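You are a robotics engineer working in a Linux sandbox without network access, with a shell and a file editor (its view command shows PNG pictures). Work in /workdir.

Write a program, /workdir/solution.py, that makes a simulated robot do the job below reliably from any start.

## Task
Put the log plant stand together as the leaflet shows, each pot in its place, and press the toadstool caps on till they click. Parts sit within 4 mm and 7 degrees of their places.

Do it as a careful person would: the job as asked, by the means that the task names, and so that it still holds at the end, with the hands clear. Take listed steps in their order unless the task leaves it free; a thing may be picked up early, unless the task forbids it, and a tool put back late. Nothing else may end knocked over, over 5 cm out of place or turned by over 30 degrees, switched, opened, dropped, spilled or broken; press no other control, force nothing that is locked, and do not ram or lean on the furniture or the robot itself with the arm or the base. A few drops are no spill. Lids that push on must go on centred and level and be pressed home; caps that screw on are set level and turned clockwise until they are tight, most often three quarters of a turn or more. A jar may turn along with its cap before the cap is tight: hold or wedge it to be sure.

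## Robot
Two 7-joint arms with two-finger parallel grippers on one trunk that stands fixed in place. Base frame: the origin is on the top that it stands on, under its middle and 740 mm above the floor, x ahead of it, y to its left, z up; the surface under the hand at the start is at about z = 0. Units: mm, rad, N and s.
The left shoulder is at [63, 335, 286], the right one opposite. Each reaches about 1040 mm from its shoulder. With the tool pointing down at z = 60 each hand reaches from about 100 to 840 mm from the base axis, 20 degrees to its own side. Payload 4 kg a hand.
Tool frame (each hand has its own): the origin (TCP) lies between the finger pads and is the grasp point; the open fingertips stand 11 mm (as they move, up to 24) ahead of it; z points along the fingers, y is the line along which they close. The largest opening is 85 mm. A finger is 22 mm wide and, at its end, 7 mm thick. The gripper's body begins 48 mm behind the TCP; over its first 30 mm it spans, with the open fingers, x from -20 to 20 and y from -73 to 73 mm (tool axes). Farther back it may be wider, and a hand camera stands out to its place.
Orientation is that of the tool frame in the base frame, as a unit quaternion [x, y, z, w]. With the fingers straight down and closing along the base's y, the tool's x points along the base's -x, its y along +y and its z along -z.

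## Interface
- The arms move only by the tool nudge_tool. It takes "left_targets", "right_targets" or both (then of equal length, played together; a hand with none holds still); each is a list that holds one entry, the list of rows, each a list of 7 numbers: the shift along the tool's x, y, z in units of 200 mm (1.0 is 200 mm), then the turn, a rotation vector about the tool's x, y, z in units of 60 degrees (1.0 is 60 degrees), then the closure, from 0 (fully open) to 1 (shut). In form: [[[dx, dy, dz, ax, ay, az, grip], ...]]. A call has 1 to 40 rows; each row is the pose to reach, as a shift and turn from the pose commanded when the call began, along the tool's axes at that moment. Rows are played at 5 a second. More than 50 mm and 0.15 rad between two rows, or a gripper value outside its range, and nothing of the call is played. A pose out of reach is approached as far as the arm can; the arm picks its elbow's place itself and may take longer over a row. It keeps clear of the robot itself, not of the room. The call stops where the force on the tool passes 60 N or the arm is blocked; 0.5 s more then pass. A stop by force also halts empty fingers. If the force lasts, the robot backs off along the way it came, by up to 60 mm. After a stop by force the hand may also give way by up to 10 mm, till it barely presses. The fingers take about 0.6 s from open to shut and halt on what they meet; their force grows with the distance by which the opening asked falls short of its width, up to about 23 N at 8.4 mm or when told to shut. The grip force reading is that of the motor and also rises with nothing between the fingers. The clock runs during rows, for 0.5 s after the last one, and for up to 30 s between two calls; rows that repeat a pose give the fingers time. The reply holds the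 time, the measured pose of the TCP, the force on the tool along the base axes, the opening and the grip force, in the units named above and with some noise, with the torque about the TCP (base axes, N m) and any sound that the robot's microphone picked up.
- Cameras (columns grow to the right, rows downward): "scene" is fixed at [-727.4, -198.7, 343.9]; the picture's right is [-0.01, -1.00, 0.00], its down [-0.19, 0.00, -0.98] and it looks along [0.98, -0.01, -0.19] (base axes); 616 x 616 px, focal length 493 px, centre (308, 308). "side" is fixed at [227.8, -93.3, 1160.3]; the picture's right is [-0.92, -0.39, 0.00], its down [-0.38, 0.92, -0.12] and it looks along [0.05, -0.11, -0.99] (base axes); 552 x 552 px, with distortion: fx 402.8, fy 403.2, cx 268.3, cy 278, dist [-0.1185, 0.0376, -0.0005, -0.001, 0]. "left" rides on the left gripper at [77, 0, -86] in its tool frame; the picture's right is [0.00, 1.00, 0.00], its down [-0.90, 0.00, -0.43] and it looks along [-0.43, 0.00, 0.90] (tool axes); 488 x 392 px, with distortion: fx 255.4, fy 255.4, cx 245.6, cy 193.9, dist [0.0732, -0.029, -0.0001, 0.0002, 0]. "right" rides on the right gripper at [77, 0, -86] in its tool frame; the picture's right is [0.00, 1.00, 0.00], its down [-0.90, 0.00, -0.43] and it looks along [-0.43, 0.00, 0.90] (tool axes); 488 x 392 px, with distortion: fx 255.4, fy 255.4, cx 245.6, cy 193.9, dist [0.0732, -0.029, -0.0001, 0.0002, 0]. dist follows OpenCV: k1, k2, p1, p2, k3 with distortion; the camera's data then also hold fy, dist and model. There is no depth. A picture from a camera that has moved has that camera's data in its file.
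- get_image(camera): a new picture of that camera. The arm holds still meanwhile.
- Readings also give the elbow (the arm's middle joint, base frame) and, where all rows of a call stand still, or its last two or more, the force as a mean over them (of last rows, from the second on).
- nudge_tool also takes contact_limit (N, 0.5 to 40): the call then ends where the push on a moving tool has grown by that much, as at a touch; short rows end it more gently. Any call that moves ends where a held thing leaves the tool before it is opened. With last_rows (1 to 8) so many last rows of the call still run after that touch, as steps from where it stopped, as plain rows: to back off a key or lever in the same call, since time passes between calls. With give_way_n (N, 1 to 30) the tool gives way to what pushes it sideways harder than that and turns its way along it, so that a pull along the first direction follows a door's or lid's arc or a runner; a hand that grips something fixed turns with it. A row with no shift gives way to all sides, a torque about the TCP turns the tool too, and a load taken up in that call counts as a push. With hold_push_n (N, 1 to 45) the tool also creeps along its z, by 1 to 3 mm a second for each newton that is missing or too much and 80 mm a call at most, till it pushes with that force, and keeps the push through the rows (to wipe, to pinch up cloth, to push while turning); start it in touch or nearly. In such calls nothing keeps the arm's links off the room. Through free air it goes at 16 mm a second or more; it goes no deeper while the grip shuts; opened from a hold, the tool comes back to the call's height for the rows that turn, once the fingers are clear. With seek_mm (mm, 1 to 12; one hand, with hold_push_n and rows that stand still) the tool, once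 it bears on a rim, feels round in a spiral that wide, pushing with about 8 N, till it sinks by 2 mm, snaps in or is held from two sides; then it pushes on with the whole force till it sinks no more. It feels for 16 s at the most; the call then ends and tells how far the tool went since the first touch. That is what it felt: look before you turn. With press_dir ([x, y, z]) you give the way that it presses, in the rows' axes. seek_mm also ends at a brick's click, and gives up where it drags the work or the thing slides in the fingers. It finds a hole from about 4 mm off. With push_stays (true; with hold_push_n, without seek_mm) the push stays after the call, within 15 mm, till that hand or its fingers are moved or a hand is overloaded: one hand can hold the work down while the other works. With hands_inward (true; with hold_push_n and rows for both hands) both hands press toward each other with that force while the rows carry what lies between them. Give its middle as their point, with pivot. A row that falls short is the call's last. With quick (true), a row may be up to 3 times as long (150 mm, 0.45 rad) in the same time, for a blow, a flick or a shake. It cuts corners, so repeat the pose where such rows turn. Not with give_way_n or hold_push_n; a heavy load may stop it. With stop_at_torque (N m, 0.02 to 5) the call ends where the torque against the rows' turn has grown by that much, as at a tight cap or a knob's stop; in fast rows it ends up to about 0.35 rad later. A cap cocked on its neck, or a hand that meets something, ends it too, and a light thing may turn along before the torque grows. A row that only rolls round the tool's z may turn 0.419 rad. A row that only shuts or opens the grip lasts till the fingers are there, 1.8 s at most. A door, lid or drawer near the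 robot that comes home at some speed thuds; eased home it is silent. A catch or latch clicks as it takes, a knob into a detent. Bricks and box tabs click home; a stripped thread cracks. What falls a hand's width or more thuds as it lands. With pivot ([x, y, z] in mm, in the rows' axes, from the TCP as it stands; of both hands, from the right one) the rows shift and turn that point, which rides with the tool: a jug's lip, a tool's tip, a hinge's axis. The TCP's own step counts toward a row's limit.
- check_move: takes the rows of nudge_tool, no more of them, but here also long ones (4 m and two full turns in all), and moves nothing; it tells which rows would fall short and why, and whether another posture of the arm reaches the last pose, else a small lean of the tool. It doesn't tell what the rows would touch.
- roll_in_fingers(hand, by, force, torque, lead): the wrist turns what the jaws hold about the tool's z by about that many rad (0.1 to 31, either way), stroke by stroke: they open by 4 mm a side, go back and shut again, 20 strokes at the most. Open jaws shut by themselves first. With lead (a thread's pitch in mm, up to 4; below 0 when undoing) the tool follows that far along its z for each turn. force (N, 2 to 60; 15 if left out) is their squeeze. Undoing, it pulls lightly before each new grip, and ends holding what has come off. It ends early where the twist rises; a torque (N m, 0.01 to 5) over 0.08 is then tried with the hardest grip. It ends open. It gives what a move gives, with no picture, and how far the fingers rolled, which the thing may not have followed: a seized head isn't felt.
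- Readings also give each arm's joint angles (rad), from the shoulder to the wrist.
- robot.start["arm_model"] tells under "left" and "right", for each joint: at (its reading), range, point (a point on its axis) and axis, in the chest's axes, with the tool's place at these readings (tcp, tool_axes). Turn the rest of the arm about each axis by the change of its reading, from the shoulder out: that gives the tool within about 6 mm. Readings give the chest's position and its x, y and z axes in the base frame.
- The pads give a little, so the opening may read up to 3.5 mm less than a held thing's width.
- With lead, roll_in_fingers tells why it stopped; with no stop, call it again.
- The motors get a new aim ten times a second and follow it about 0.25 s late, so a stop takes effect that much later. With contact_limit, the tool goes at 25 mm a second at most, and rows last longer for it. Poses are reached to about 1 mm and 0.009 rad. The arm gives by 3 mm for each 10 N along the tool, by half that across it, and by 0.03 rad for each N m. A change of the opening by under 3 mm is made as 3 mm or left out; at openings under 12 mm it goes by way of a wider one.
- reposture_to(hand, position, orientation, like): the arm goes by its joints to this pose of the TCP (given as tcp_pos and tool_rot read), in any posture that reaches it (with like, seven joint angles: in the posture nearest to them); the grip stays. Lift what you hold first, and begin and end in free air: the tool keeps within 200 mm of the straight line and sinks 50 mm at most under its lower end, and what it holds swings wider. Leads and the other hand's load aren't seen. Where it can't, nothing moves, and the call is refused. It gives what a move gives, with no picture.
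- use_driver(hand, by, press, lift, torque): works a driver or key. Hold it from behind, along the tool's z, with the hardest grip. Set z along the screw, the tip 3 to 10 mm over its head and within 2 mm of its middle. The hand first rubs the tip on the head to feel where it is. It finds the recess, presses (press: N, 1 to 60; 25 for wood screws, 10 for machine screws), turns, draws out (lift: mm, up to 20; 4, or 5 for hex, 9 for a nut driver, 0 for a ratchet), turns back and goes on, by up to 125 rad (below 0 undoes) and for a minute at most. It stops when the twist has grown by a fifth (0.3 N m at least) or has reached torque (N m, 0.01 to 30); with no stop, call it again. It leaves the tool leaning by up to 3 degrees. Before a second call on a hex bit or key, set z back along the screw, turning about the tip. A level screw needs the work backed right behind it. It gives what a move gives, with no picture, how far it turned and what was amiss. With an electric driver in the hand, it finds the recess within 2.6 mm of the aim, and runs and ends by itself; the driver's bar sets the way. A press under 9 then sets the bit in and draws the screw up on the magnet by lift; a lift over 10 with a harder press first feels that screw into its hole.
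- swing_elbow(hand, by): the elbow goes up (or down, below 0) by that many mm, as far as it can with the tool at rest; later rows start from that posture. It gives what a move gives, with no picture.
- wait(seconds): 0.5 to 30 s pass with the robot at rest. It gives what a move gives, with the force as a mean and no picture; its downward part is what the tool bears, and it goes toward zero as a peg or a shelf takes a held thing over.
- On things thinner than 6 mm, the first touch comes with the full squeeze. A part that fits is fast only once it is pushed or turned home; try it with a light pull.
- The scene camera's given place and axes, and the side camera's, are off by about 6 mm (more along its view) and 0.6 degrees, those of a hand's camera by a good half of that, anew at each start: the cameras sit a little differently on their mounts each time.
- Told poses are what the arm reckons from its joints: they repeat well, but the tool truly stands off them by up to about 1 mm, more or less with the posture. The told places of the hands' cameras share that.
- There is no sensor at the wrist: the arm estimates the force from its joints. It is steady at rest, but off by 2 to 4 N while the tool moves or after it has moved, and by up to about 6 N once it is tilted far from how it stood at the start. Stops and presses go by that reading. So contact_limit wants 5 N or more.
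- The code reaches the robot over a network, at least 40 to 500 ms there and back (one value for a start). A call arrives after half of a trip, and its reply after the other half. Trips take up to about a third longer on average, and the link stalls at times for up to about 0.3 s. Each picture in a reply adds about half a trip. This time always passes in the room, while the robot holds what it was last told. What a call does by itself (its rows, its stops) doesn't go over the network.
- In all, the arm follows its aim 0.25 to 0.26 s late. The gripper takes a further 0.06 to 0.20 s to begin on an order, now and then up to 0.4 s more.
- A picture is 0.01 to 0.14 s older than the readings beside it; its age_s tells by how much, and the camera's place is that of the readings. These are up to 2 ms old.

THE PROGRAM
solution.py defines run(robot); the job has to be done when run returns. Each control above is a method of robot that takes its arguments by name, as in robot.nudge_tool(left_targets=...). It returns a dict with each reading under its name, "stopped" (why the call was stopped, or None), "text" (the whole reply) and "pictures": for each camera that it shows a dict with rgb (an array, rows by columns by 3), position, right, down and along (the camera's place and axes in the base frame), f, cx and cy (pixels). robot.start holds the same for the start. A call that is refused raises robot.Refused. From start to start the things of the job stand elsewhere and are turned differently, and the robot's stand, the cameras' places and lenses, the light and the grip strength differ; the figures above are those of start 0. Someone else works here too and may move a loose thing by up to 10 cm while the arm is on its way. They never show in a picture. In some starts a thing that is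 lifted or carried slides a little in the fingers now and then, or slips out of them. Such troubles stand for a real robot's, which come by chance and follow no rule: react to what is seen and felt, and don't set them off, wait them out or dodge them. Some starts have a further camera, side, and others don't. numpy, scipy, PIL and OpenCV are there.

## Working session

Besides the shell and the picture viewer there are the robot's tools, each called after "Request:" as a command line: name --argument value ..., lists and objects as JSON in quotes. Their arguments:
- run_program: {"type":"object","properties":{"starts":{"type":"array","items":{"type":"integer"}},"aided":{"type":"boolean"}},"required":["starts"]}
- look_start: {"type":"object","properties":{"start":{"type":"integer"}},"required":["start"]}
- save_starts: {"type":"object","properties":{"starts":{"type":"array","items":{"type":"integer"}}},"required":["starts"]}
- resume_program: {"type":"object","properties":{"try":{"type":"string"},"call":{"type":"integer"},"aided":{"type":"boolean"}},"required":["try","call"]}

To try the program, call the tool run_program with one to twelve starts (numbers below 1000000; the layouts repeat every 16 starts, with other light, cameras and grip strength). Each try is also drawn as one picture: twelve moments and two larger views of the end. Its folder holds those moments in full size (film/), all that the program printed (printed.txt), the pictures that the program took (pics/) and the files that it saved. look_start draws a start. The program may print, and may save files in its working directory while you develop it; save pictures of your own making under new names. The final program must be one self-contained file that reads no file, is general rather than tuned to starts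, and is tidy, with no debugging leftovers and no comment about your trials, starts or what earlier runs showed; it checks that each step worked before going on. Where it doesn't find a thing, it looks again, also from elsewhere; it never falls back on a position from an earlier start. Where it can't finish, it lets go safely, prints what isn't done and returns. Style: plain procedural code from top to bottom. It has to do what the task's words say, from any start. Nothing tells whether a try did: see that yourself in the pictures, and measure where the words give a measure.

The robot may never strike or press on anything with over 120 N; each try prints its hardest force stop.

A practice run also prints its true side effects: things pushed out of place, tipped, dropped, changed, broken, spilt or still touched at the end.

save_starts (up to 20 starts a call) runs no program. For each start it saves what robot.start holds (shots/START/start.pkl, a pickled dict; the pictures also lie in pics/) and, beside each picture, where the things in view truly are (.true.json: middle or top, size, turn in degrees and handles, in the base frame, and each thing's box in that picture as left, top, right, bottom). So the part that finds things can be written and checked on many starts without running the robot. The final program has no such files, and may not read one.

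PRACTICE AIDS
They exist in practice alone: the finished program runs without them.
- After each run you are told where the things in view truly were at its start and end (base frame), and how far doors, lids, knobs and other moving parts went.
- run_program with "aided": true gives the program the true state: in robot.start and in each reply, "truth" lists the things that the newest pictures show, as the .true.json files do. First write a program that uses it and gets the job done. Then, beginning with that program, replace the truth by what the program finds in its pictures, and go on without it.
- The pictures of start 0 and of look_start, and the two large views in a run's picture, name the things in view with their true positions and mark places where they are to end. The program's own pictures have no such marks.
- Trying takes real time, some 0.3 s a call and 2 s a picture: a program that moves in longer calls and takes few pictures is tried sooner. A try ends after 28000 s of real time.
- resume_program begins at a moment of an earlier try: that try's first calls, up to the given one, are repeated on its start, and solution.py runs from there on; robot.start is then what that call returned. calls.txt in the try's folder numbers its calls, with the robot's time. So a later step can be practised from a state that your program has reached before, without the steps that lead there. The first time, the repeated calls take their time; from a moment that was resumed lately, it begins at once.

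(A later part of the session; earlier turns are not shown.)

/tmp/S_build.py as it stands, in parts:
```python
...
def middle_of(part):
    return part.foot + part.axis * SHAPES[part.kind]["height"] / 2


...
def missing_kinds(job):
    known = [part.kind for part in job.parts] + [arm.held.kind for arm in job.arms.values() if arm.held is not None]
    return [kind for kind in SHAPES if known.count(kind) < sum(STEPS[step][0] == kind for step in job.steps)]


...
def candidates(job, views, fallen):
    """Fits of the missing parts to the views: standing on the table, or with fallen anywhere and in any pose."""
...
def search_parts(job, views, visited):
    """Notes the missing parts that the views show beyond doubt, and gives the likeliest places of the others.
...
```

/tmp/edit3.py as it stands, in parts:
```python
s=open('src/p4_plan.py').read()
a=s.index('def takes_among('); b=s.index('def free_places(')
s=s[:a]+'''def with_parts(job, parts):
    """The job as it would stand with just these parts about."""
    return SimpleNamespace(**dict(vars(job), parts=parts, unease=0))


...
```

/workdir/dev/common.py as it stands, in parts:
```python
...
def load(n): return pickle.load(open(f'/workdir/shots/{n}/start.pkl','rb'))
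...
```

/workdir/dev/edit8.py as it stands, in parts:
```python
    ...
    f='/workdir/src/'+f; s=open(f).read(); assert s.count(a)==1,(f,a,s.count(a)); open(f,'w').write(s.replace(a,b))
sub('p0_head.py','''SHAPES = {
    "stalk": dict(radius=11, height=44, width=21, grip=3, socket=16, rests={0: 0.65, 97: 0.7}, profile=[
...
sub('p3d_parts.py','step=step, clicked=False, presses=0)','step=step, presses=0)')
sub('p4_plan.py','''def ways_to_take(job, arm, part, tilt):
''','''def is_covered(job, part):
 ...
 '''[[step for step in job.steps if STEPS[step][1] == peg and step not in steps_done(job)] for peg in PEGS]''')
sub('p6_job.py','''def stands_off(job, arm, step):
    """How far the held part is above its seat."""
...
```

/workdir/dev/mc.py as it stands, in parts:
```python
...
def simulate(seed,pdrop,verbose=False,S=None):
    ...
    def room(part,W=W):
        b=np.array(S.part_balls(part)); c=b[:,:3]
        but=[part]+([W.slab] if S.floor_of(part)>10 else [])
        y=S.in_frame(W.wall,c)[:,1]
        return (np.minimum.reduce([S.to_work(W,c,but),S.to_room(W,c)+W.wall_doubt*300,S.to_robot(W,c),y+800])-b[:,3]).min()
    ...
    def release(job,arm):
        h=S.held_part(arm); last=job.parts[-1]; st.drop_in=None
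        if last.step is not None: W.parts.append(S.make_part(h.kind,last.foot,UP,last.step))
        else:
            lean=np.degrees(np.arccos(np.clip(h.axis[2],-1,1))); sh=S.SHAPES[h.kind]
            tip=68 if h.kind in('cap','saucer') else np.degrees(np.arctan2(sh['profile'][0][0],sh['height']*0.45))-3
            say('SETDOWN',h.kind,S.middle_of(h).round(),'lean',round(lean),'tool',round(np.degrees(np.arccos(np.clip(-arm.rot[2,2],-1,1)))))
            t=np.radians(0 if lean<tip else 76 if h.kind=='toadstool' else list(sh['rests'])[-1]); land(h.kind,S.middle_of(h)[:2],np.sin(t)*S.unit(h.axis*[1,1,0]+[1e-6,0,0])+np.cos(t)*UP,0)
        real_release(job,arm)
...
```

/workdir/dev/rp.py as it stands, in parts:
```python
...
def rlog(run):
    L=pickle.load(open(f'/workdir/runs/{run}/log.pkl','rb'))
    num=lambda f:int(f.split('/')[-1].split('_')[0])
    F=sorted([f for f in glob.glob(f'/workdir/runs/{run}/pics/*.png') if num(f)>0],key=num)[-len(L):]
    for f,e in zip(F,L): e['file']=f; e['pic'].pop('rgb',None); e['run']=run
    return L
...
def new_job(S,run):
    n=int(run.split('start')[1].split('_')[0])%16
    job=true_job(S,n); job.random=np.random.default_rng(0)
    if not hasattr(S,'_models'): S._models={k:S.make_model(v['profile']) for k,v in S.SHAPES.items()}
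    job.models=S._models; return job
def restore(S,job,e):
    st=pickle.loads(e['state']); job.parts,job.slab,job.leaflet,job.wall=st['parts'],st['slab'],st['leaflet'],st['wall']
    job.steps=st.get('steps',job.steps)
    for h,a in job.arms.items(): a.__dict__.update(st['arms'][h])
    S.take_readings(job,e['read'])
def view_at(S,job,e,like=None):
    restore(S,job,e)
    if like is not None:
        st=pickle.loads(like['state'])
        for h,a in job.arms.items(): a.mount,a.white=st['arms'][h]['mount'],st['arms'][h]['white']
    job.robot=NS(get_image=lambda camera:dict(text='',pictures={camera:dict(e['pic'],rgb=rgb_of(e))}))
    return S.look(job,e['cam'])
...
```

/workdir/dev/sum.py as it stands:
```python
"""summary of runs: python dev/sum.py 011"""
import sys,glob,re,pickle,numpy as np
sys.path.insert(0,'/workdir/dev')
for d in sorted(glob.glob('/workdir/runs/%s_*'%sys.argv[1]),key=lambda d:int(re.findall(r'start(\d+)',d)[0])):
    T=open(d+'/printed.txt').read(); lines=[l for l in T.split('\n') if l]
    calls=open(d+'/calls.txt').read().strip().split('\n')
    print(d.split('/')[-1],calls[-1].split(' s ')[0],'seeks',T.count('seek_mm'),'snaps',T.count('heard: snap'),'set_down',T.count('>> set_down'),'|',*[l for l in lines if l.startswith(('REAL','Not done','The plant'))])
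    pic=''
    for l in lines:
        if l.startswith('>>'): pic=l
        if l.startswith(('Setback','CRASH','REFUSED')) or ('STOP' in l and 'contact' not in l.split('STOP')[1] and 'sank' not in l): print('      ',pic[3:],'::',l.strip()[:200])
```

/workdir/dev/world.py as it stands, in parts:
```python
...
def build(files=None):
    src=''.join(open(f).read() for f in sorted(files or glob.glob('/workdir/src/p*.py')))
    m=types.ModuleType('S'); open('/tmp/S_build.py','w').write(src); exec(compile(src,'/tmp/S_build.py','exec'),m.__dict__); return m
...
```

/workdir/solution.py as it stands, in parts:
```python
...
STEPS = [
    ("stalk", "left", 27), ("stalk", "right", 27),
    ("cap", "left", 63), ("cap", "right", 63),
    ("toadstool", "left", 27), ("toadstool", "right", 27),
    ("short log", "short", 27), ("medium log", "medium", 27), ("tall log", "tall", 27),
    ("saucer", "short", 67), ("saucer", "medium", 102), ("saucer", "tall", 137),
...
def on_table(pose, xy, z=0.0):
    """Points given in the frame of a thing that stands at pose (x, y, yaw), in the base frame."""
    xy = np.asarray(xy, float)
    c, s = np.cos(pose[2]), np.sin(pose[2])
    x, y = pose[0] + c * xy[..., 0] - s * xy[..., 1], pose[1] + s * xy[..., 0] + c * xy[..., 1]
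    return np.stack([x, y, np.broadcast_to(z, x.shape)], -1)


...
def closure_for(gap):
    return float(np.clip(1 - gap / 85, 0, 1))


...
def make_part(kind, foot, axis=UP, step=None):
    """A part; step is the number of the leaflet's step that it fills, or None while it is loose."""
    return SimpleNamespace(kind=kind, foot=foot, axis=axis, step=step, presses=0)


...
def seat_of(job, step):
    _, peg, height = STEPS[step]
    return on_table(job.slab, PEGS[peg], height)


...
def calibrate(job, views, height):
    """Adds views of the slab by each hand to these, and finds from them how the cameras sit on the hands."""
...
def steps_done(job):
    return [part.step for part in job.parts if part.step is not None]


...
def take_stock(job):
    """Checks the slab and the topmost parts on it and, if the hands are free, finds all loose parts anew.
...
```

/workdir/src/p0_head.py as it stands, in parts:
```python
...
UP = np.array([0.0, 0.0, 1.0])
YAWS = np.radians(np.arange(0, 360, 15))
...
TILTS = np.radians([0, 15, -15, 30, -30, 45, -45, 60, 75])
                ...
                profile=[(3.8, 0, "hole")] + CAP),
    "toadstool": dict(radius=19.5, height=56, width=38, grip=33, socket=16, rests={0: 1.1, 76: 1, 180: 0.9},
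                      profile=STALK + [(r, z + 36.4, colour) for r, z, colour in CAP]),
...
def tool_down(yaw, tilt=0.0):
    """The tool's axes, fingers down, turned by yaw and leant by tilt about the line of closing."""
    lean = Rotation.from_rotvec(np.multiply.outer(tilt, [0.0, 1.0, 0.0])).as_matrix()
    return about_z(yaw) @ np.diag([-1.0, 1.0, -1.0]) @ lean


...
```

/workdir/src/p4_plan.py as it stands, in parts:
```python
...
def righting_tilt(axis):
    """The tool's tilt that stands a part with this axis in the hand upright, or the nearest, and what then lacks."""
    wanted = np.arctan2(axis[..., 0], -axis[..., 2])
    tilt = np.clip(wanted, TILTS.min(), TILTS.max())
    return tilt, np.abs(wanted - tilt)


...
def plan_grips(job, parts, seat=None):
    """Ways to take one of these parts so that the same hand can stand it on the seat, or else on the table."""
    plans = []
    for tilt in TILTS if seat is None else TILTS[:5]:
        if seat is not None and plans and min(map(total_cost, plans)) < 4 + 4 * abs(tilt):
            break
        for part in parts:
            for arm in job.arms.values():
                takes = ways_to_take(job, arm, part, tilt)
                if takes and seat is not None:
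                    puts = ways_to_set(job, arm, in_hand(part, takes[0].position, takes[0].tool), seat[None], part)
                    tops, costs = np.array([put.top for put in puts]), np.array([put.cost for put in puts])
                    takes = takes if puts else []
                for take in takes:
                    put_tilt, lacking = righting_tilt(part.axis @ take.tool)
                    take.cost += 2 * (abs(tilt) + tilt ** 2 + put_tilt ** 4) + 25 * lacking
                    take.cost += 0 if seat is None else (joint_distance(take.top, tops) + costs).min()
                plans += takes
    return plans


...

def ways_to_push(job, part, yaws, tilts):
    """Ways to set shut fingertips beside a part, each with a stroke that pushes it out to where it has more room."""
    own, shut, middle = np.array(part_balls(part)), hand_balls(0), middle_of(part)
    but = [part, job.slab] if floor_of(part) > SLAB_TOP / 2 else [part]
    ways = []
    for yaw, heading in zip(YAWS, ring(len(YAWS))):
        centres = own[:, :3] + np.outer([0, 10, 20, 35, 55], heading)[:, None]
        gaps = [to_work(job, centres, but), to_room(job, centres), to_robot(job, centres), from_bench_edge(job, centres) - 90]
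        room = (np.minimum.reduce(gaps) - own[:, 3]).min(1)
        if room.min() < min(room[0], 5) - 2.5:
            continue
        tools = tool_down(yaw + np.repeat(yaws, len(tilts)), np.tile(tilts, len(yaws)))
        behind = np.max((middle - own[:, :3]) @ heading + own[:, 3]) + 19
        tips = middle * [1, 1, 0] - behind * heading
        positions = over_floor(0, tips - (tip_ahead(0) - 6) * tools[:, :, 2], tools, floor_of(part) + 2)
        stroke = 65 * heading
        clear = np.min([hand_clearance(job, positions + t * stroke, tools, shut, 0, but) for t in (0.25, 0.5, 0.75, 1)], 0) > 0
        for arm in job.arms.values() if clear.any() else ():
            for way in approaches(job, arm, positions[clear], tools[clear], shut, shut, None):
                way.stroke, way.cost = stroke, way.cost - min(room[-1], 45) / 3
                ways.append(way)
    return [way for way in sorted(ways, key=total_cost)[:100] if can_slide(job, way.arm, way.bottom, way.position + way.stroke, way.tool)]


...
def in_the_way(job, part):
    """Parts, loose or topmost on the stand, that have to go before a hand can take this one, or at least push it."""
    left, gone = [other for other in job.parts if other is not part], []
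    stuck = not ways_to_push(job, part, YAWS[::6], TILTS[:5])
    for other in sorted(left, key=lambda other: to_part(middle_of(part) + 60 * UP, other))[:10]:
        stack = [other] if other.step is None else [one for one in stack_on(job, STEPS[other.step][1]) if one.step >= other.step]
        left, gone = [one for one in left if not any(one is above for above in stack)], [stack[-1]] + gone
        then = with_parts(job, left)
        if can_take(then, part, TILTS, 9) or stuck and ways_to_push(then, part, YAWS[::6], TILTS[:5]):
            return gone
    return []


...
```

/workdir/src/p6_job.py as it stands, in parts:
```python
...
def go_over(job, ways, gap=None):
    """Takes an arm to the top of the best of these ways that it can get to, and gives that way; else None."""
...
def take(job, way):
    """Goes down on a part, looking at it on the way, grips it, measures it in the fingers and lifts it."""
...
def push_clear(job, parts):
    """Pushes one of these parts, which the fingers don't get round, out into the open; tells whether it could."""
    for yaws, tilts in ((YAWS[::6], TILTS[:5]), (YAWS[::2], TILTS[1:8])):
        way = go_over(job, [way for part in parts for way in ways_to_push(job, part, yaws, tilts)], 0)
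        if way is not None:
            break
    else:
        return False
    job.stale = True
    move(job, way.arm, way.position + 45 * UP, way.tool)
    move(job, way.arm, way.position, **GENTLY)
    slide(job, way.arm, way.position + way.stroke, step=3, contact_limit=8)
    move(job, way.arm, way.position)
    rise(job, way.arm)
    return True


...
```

```bash
cd /workdir; cat > dev/edit9.py <<'E'
def sub(f,a,b,n=1):
    f='/workdir/src/'+f; s=open(f).read(); assert s.count(a)==n,(f,a,s.count(a)); open(f,'w').write(s.replace(a,b))
sub('p0_head.py','rests={0: 1.1, 76: 1, 180: 0.9}','rests={0: 1.1, 78: 1, 123: 1, 180: 0.9}')
sub('p4_plan.py','''def ways_to_push(job, part, yaws, tilts):
    """Ways to set shut fingertips beside a part, each with a stroke that pushes it out to where it has more room."""
''','''def ways_to_push(job, part, thorough=False):
    """Ways to set shut fingertips beside a part, each with a stroke that pushes it out to where it has more room."""
    choices = (YAWS[::2], TILTS[1:8], [0, -8, 8]) if thorough else (YAWS[::6], TILTS[:5], [0])
    turns, tilts, sides = (a.ravel() for a in np.meshgrid(*choices))
''')
sub('p4_plan.py','tool_down(yaw + np.repeat(yaws, len(tilts)), np.tile(tilts, len(yaws)))','tool_down(yaw + turns, tilts)')
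sub('p4_plan.py','tips = middle * [1, 1, 0] - behind * heading\n','tips = middle * [1, 1, 0] - behind * heading + np.outer(sides, np.cross(UP, heading))\n')
sub('p4_plan.py',', part, YAWS[::6], TILTS[:5])',', part)',2)
sub('p6_job.py','''    for yaws, tilts in ((YAWS[::6], TILTS[:5]), (YAWS[::2], TILTS[1:8])):
        way = go_over(job, [way for part in parts for way in ways_to_push(job, part, yaws, tilts)], 0)
''','''    for thorough in (False, True):
        way = go_over(job, [way for part in parts for way in ways_to_push(job, part, thorough)], 0)
''')
sub('p4_plan.py','''put_tilt ** 4) + 25 * lacking
''','''put_tilt ** 4) + 25 * lacking + 8 * abs(part.axis @ take.tool[:, 1])
''')
E
python dev/edit9.py; sed -i "s/76 if h.kind/78 if h.kind/" dev/mc.py; cd dev; cat > k3.py <<'E'
from rp import *
S=build(); L=rlog('025_start137'); job=new_job(S,'025_start137'); restore(S,job,L[260]); job.unease=1; job.tangles=0
part=[p for p in job.parts if p.kind=='toadstool' and p.step is None][0]
t=time.time(); W=S.ways_to_push(job,part,True); print(len(W),time.time()-t,[(w.arm.hand,round(w.cost,1),w.stroke.round()) for w in W[:3]])
run='025_start130'; L=rlog(run); job=new_job(S,run); job.unease=1
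idx=[i for i in range(189,230) if L[i]['tag'] in('look_round','survey')]; print([(i,L[i]['tag']) for i in idx])
first=[i for i in idx if i<=max(j for j in idx if L[j]['tag']=='survey')]; close=[i for i in idx if i>first[-1]][:3]
V=[view_at(S,job,L[i]) for i in first+close]
def say(p): return '%s mid %s tilt %.0f e%.2f c%.2f s%.1f'%(p.kind,S.middle_of(p).round(0),np.degrees(np.arccos(p.axis[2])),p.edges,p.colours,p.seen)
print(S.missing_kinds(job))
print([say(p) for p in S.candidates(job,V[:len(first)],True)])
print(S.search_parts(job,V,[np.array([444,-522,28.])]),S.missing_kinds(job),say(job.parts[-1]))
p=job.parts[-1]; P=sorted(S.plan_grips(job,[p]),key=S.total_cost); print(len(P),[(w.arm.hand,round(w.cost,1),np.degrees(S.righting_tilt(p.axis@w.tool)).round()) for w in P[:3]])
E
python k3.py
```

```text
89 0.8623476028442383 [('right', np.float64(-2.3), array([ 63., -17.,   0.])), ('right', np.float64(-2.4), array([ 63., -17.,   0.])), ('right', np.float64(-2.2), array([ 63., -17.,   0.]))]
[(193, 'look_round'), (194, 'look_round'), (195, 'look_round'), (196, 'survey'), (197, 'survey'), (198, 'survey'), (199, 'survey'), (200, 'survey'), (201, 'survey'), (202, 'survey'), (203, 'survey'), (204, 'survey'), (205, 'survey'), (206, 'survey'), (207, 'survey'), (208, 'survey'), (209, 'survey'), (210, 'survey'), (211, 'survey'), (212, 'survey'), (213, 'look_round'), (214, 'look_round'), (215, 'look_round'), (216, 'look_round'), (217, 'look_round'), (218, 'look_round'), (219, 'look_round'), (220, 'look_round'), (221, 'look_round'), (222, 'look_round'), (223, 'look_round'), (224, 'look_round'), (225, 'look_round'), (226, 'look_round'), (227, 'look_round'), (228, 'look_round'), (229, 'look_round')]
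['toadstool']
['toadstool mid [ 444. -520.   25.] tilt 122 e0.52 c0.54 s2.8']
[] [] toadstool mid [ 444. -520.   24.] tilt 125 e0.66 c0.59 s3.0
622 [('right', np.float64(15.5), array([75.,  6.])), ('right', np.float64(15.5), array([75.,  6.])), ('right', np.float64(15.9), array([75.,  6.]))]
```

Request:
save_starts --starts '[124]'

```text
shots/124: start.pkl, pics/000_scene.true.json, pics/000_right.true.json, pics/000_left.true.json, pics/000_side.true.json
```

```bash
cd /workdir; cat > dev/seed124.py <<'E'


# ---------------- resume of 024_start124 after the fall of the tall log
_make_arm=make_arm
def make_arm(start,hand):
    a=_make_arm(pickle.load(open('/workdir/shots/124/start.pkl','rb')),hand); a.closure=closure_for(start[hand+'_finger_gap']); return a
_advance3=advance; Z=SimpleNamespace(done=False)
def advance(job):
    G.job=job
    if not Z.done:
        Z.done=True
        job.leaflet=np.array([487,108,np.radians(-45)]); job.wall=np.append(on_table(job.leaflet,(0,120))[:2],job.leaflet[2]); job.wall_doubt=0.01
        job.slab=np.array([280,-127,np.radians(-141)]); job.steps=list(range(4,15))
        job.parts=[make_part(STEPS[s][0],seat_of(job,s),UP,s) for s in (4,5,6,7)]
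        views=[]; calibrate(job,views,300); calibrate(job,views,230)
        job.ready=job.stale=True; job.unease=1
    if 8 in steps_done(job) and {4,5,6,7}<=set(steps_done(job)):
        take_stock(job); return False
    return _advance3(job)
E
cat src/p*.py dev/spy.py dev/seed124.py > solution.py; python -m py_compile solution.py; sed -n 350,353p runs/024_start124/calls.txt
```

```text
350 592.2 s reposture_to
351 594.2 s reposture_to
352 596.9 s wait
353 599.3 s reposture_to
```

Request:
resume_program --try "024_start124" --call 352 --aided true

```text
start 124: the program ran to its end; ended at 2160 s after 830 calls; force stops 0; side effects: none; picture: runs/027_start124/film.png
truly, at the start (base frame, mm): trunk slab middle [280.0, -127.0, 22.0], turned -141.0 degrees; tall log middle [99.0, -183.0, 60.0], turned 34.0 degrees; log saucer middle [319.0, -362.0, 11.0], turned 141.0 degrees; orange pot middle [553.0, -268.0, 25.0], turned -18.0 degrees; medium log middle [159.0, 294.0, 42.0], turned 112.0 degrees; log saucer middle [638.0, -305.0, 11.0], turned 135.0 degrees; white pot middle [569.0, -174.0, 25.0], turned 37.0 degrees; short log middle [187.0, 53.0, 25.0], turned -70.0 degrees; log saucer middle [529.0, -497.0, 11.0], turned -91.0 degrees; blue pot middle [435.0, -288.0, 25.0], turned 6.0 degrees; toadstool stalk middle [82.0, 75.0, 22.0], turned -40.0 degrees; toadstool stalk middle [410.0, -191.0, 22.0], turned 73.0 degrees; toadstool cap middle [256.0, 102.0, 10.0], turned -68.0 degrees; toadstool cap middle [122.0, -10.0, 10.0], turned 14.0 degrees; plant stand leaflet middle [487.0, 108.0, 133.0], turned -45.0 degrees
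truly, at the end (base frame, mm): trunk slab middle [280.0, -127.0, 22.0], turned -141.0 degrees; tall log middle [339.0, -129.0, 87.0], turned 175.0 degrees; log saucer middle [319.0, -362.0, 11.0], turned 141.0 degrees; orange pot middle [553.0, -268.0, 25.0], turned -18.0 degrees; medium log middle [261.0, -180.0, 69.0], turned -131.0 degrees; log saucer middle [638.0, -305.0, 11.0], turned 135.0 degrees; white pot middle [569.0, -174.0, 25.0], turned 37.0 degrees; short log middle [256.0, -90.0, 52.0], turned -89.0 degrees; log saucer middle [529.0, -497.0, 11.0], turned -91.0 degrees; blue pot middle [435.0, -288.0, 25.0], turned 6.0 degrees; toadstool stalk middle [198.0, -137.0, 49.0], turned -52.0 degrees; toadstool stalk middle [330.0, -53.0, 49.0], turned 108.0 degrees; toadstool cap middle [330.0, -53.0, 74.0], turned -117.0 degrees; toadstool cap middle [198.0, -137.0, 73.0], turned 109.0 degrees
```

```bash
cd /workdir; python dev/sum.py 027; wc -l src/*.py
```

```text
027_start124 1182 2159.9 seeks 0 snaps 0 set_down 3 | Not done: saucer (short peg), saucer (medium peg), saucer (tall peg), blue pot (short peg), white pot (medium peg), orange pot (tall peg) REAL 1969 CPU 149 pics 230 MB 400
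       fetch 7 ('medium log', 'medium', 27) pic 65 :: Setback: the fingers missed the tall log
       fetch 7 ('medium log', 'medium', 27) pic 93 :: Setback: the fingers missed the tall log
       seat 7 left pic 132 :: 492 repos l 1544.2 [139.4, -43.4, 172.4] F [2.9, -1.3, -1.1] gap 0.0 27.7 0.02  ['heard: thud'] STOP stopped (left hand): the held thing left the tool
       seat 7 left pic 132 :: Setback: the part left the left hand
       fetch 7 ('medium log', 'medium', 27) pic 164 :: 604 nudge r 1747.2 [766.3, -245.4, 160.7] F [-0.5, 1.2, 1.3] gap 0.0 28.2   ['heard: thud'] STOP stopped in row 3 (right hand): the held thing left the tool
       fetch 7 ('medium log', 'medium', 27) pic 164 :: Setback: stopped in row 3 (right hand): the held thing left the tool; the commanded pose is now the measured one
  131 src/p0_head.py
  247 src/p1_arm.py
  241 src/p2_move.py
  149 src/p3a_view.py
  135 src/p3b_model.py
  127 src/p3c_room.py
  108 src/p3d_parts.py
  215 src/p4_plan.py
  263 src/p5_stock.py
  304 src/p6_job.py
 1920 total
```

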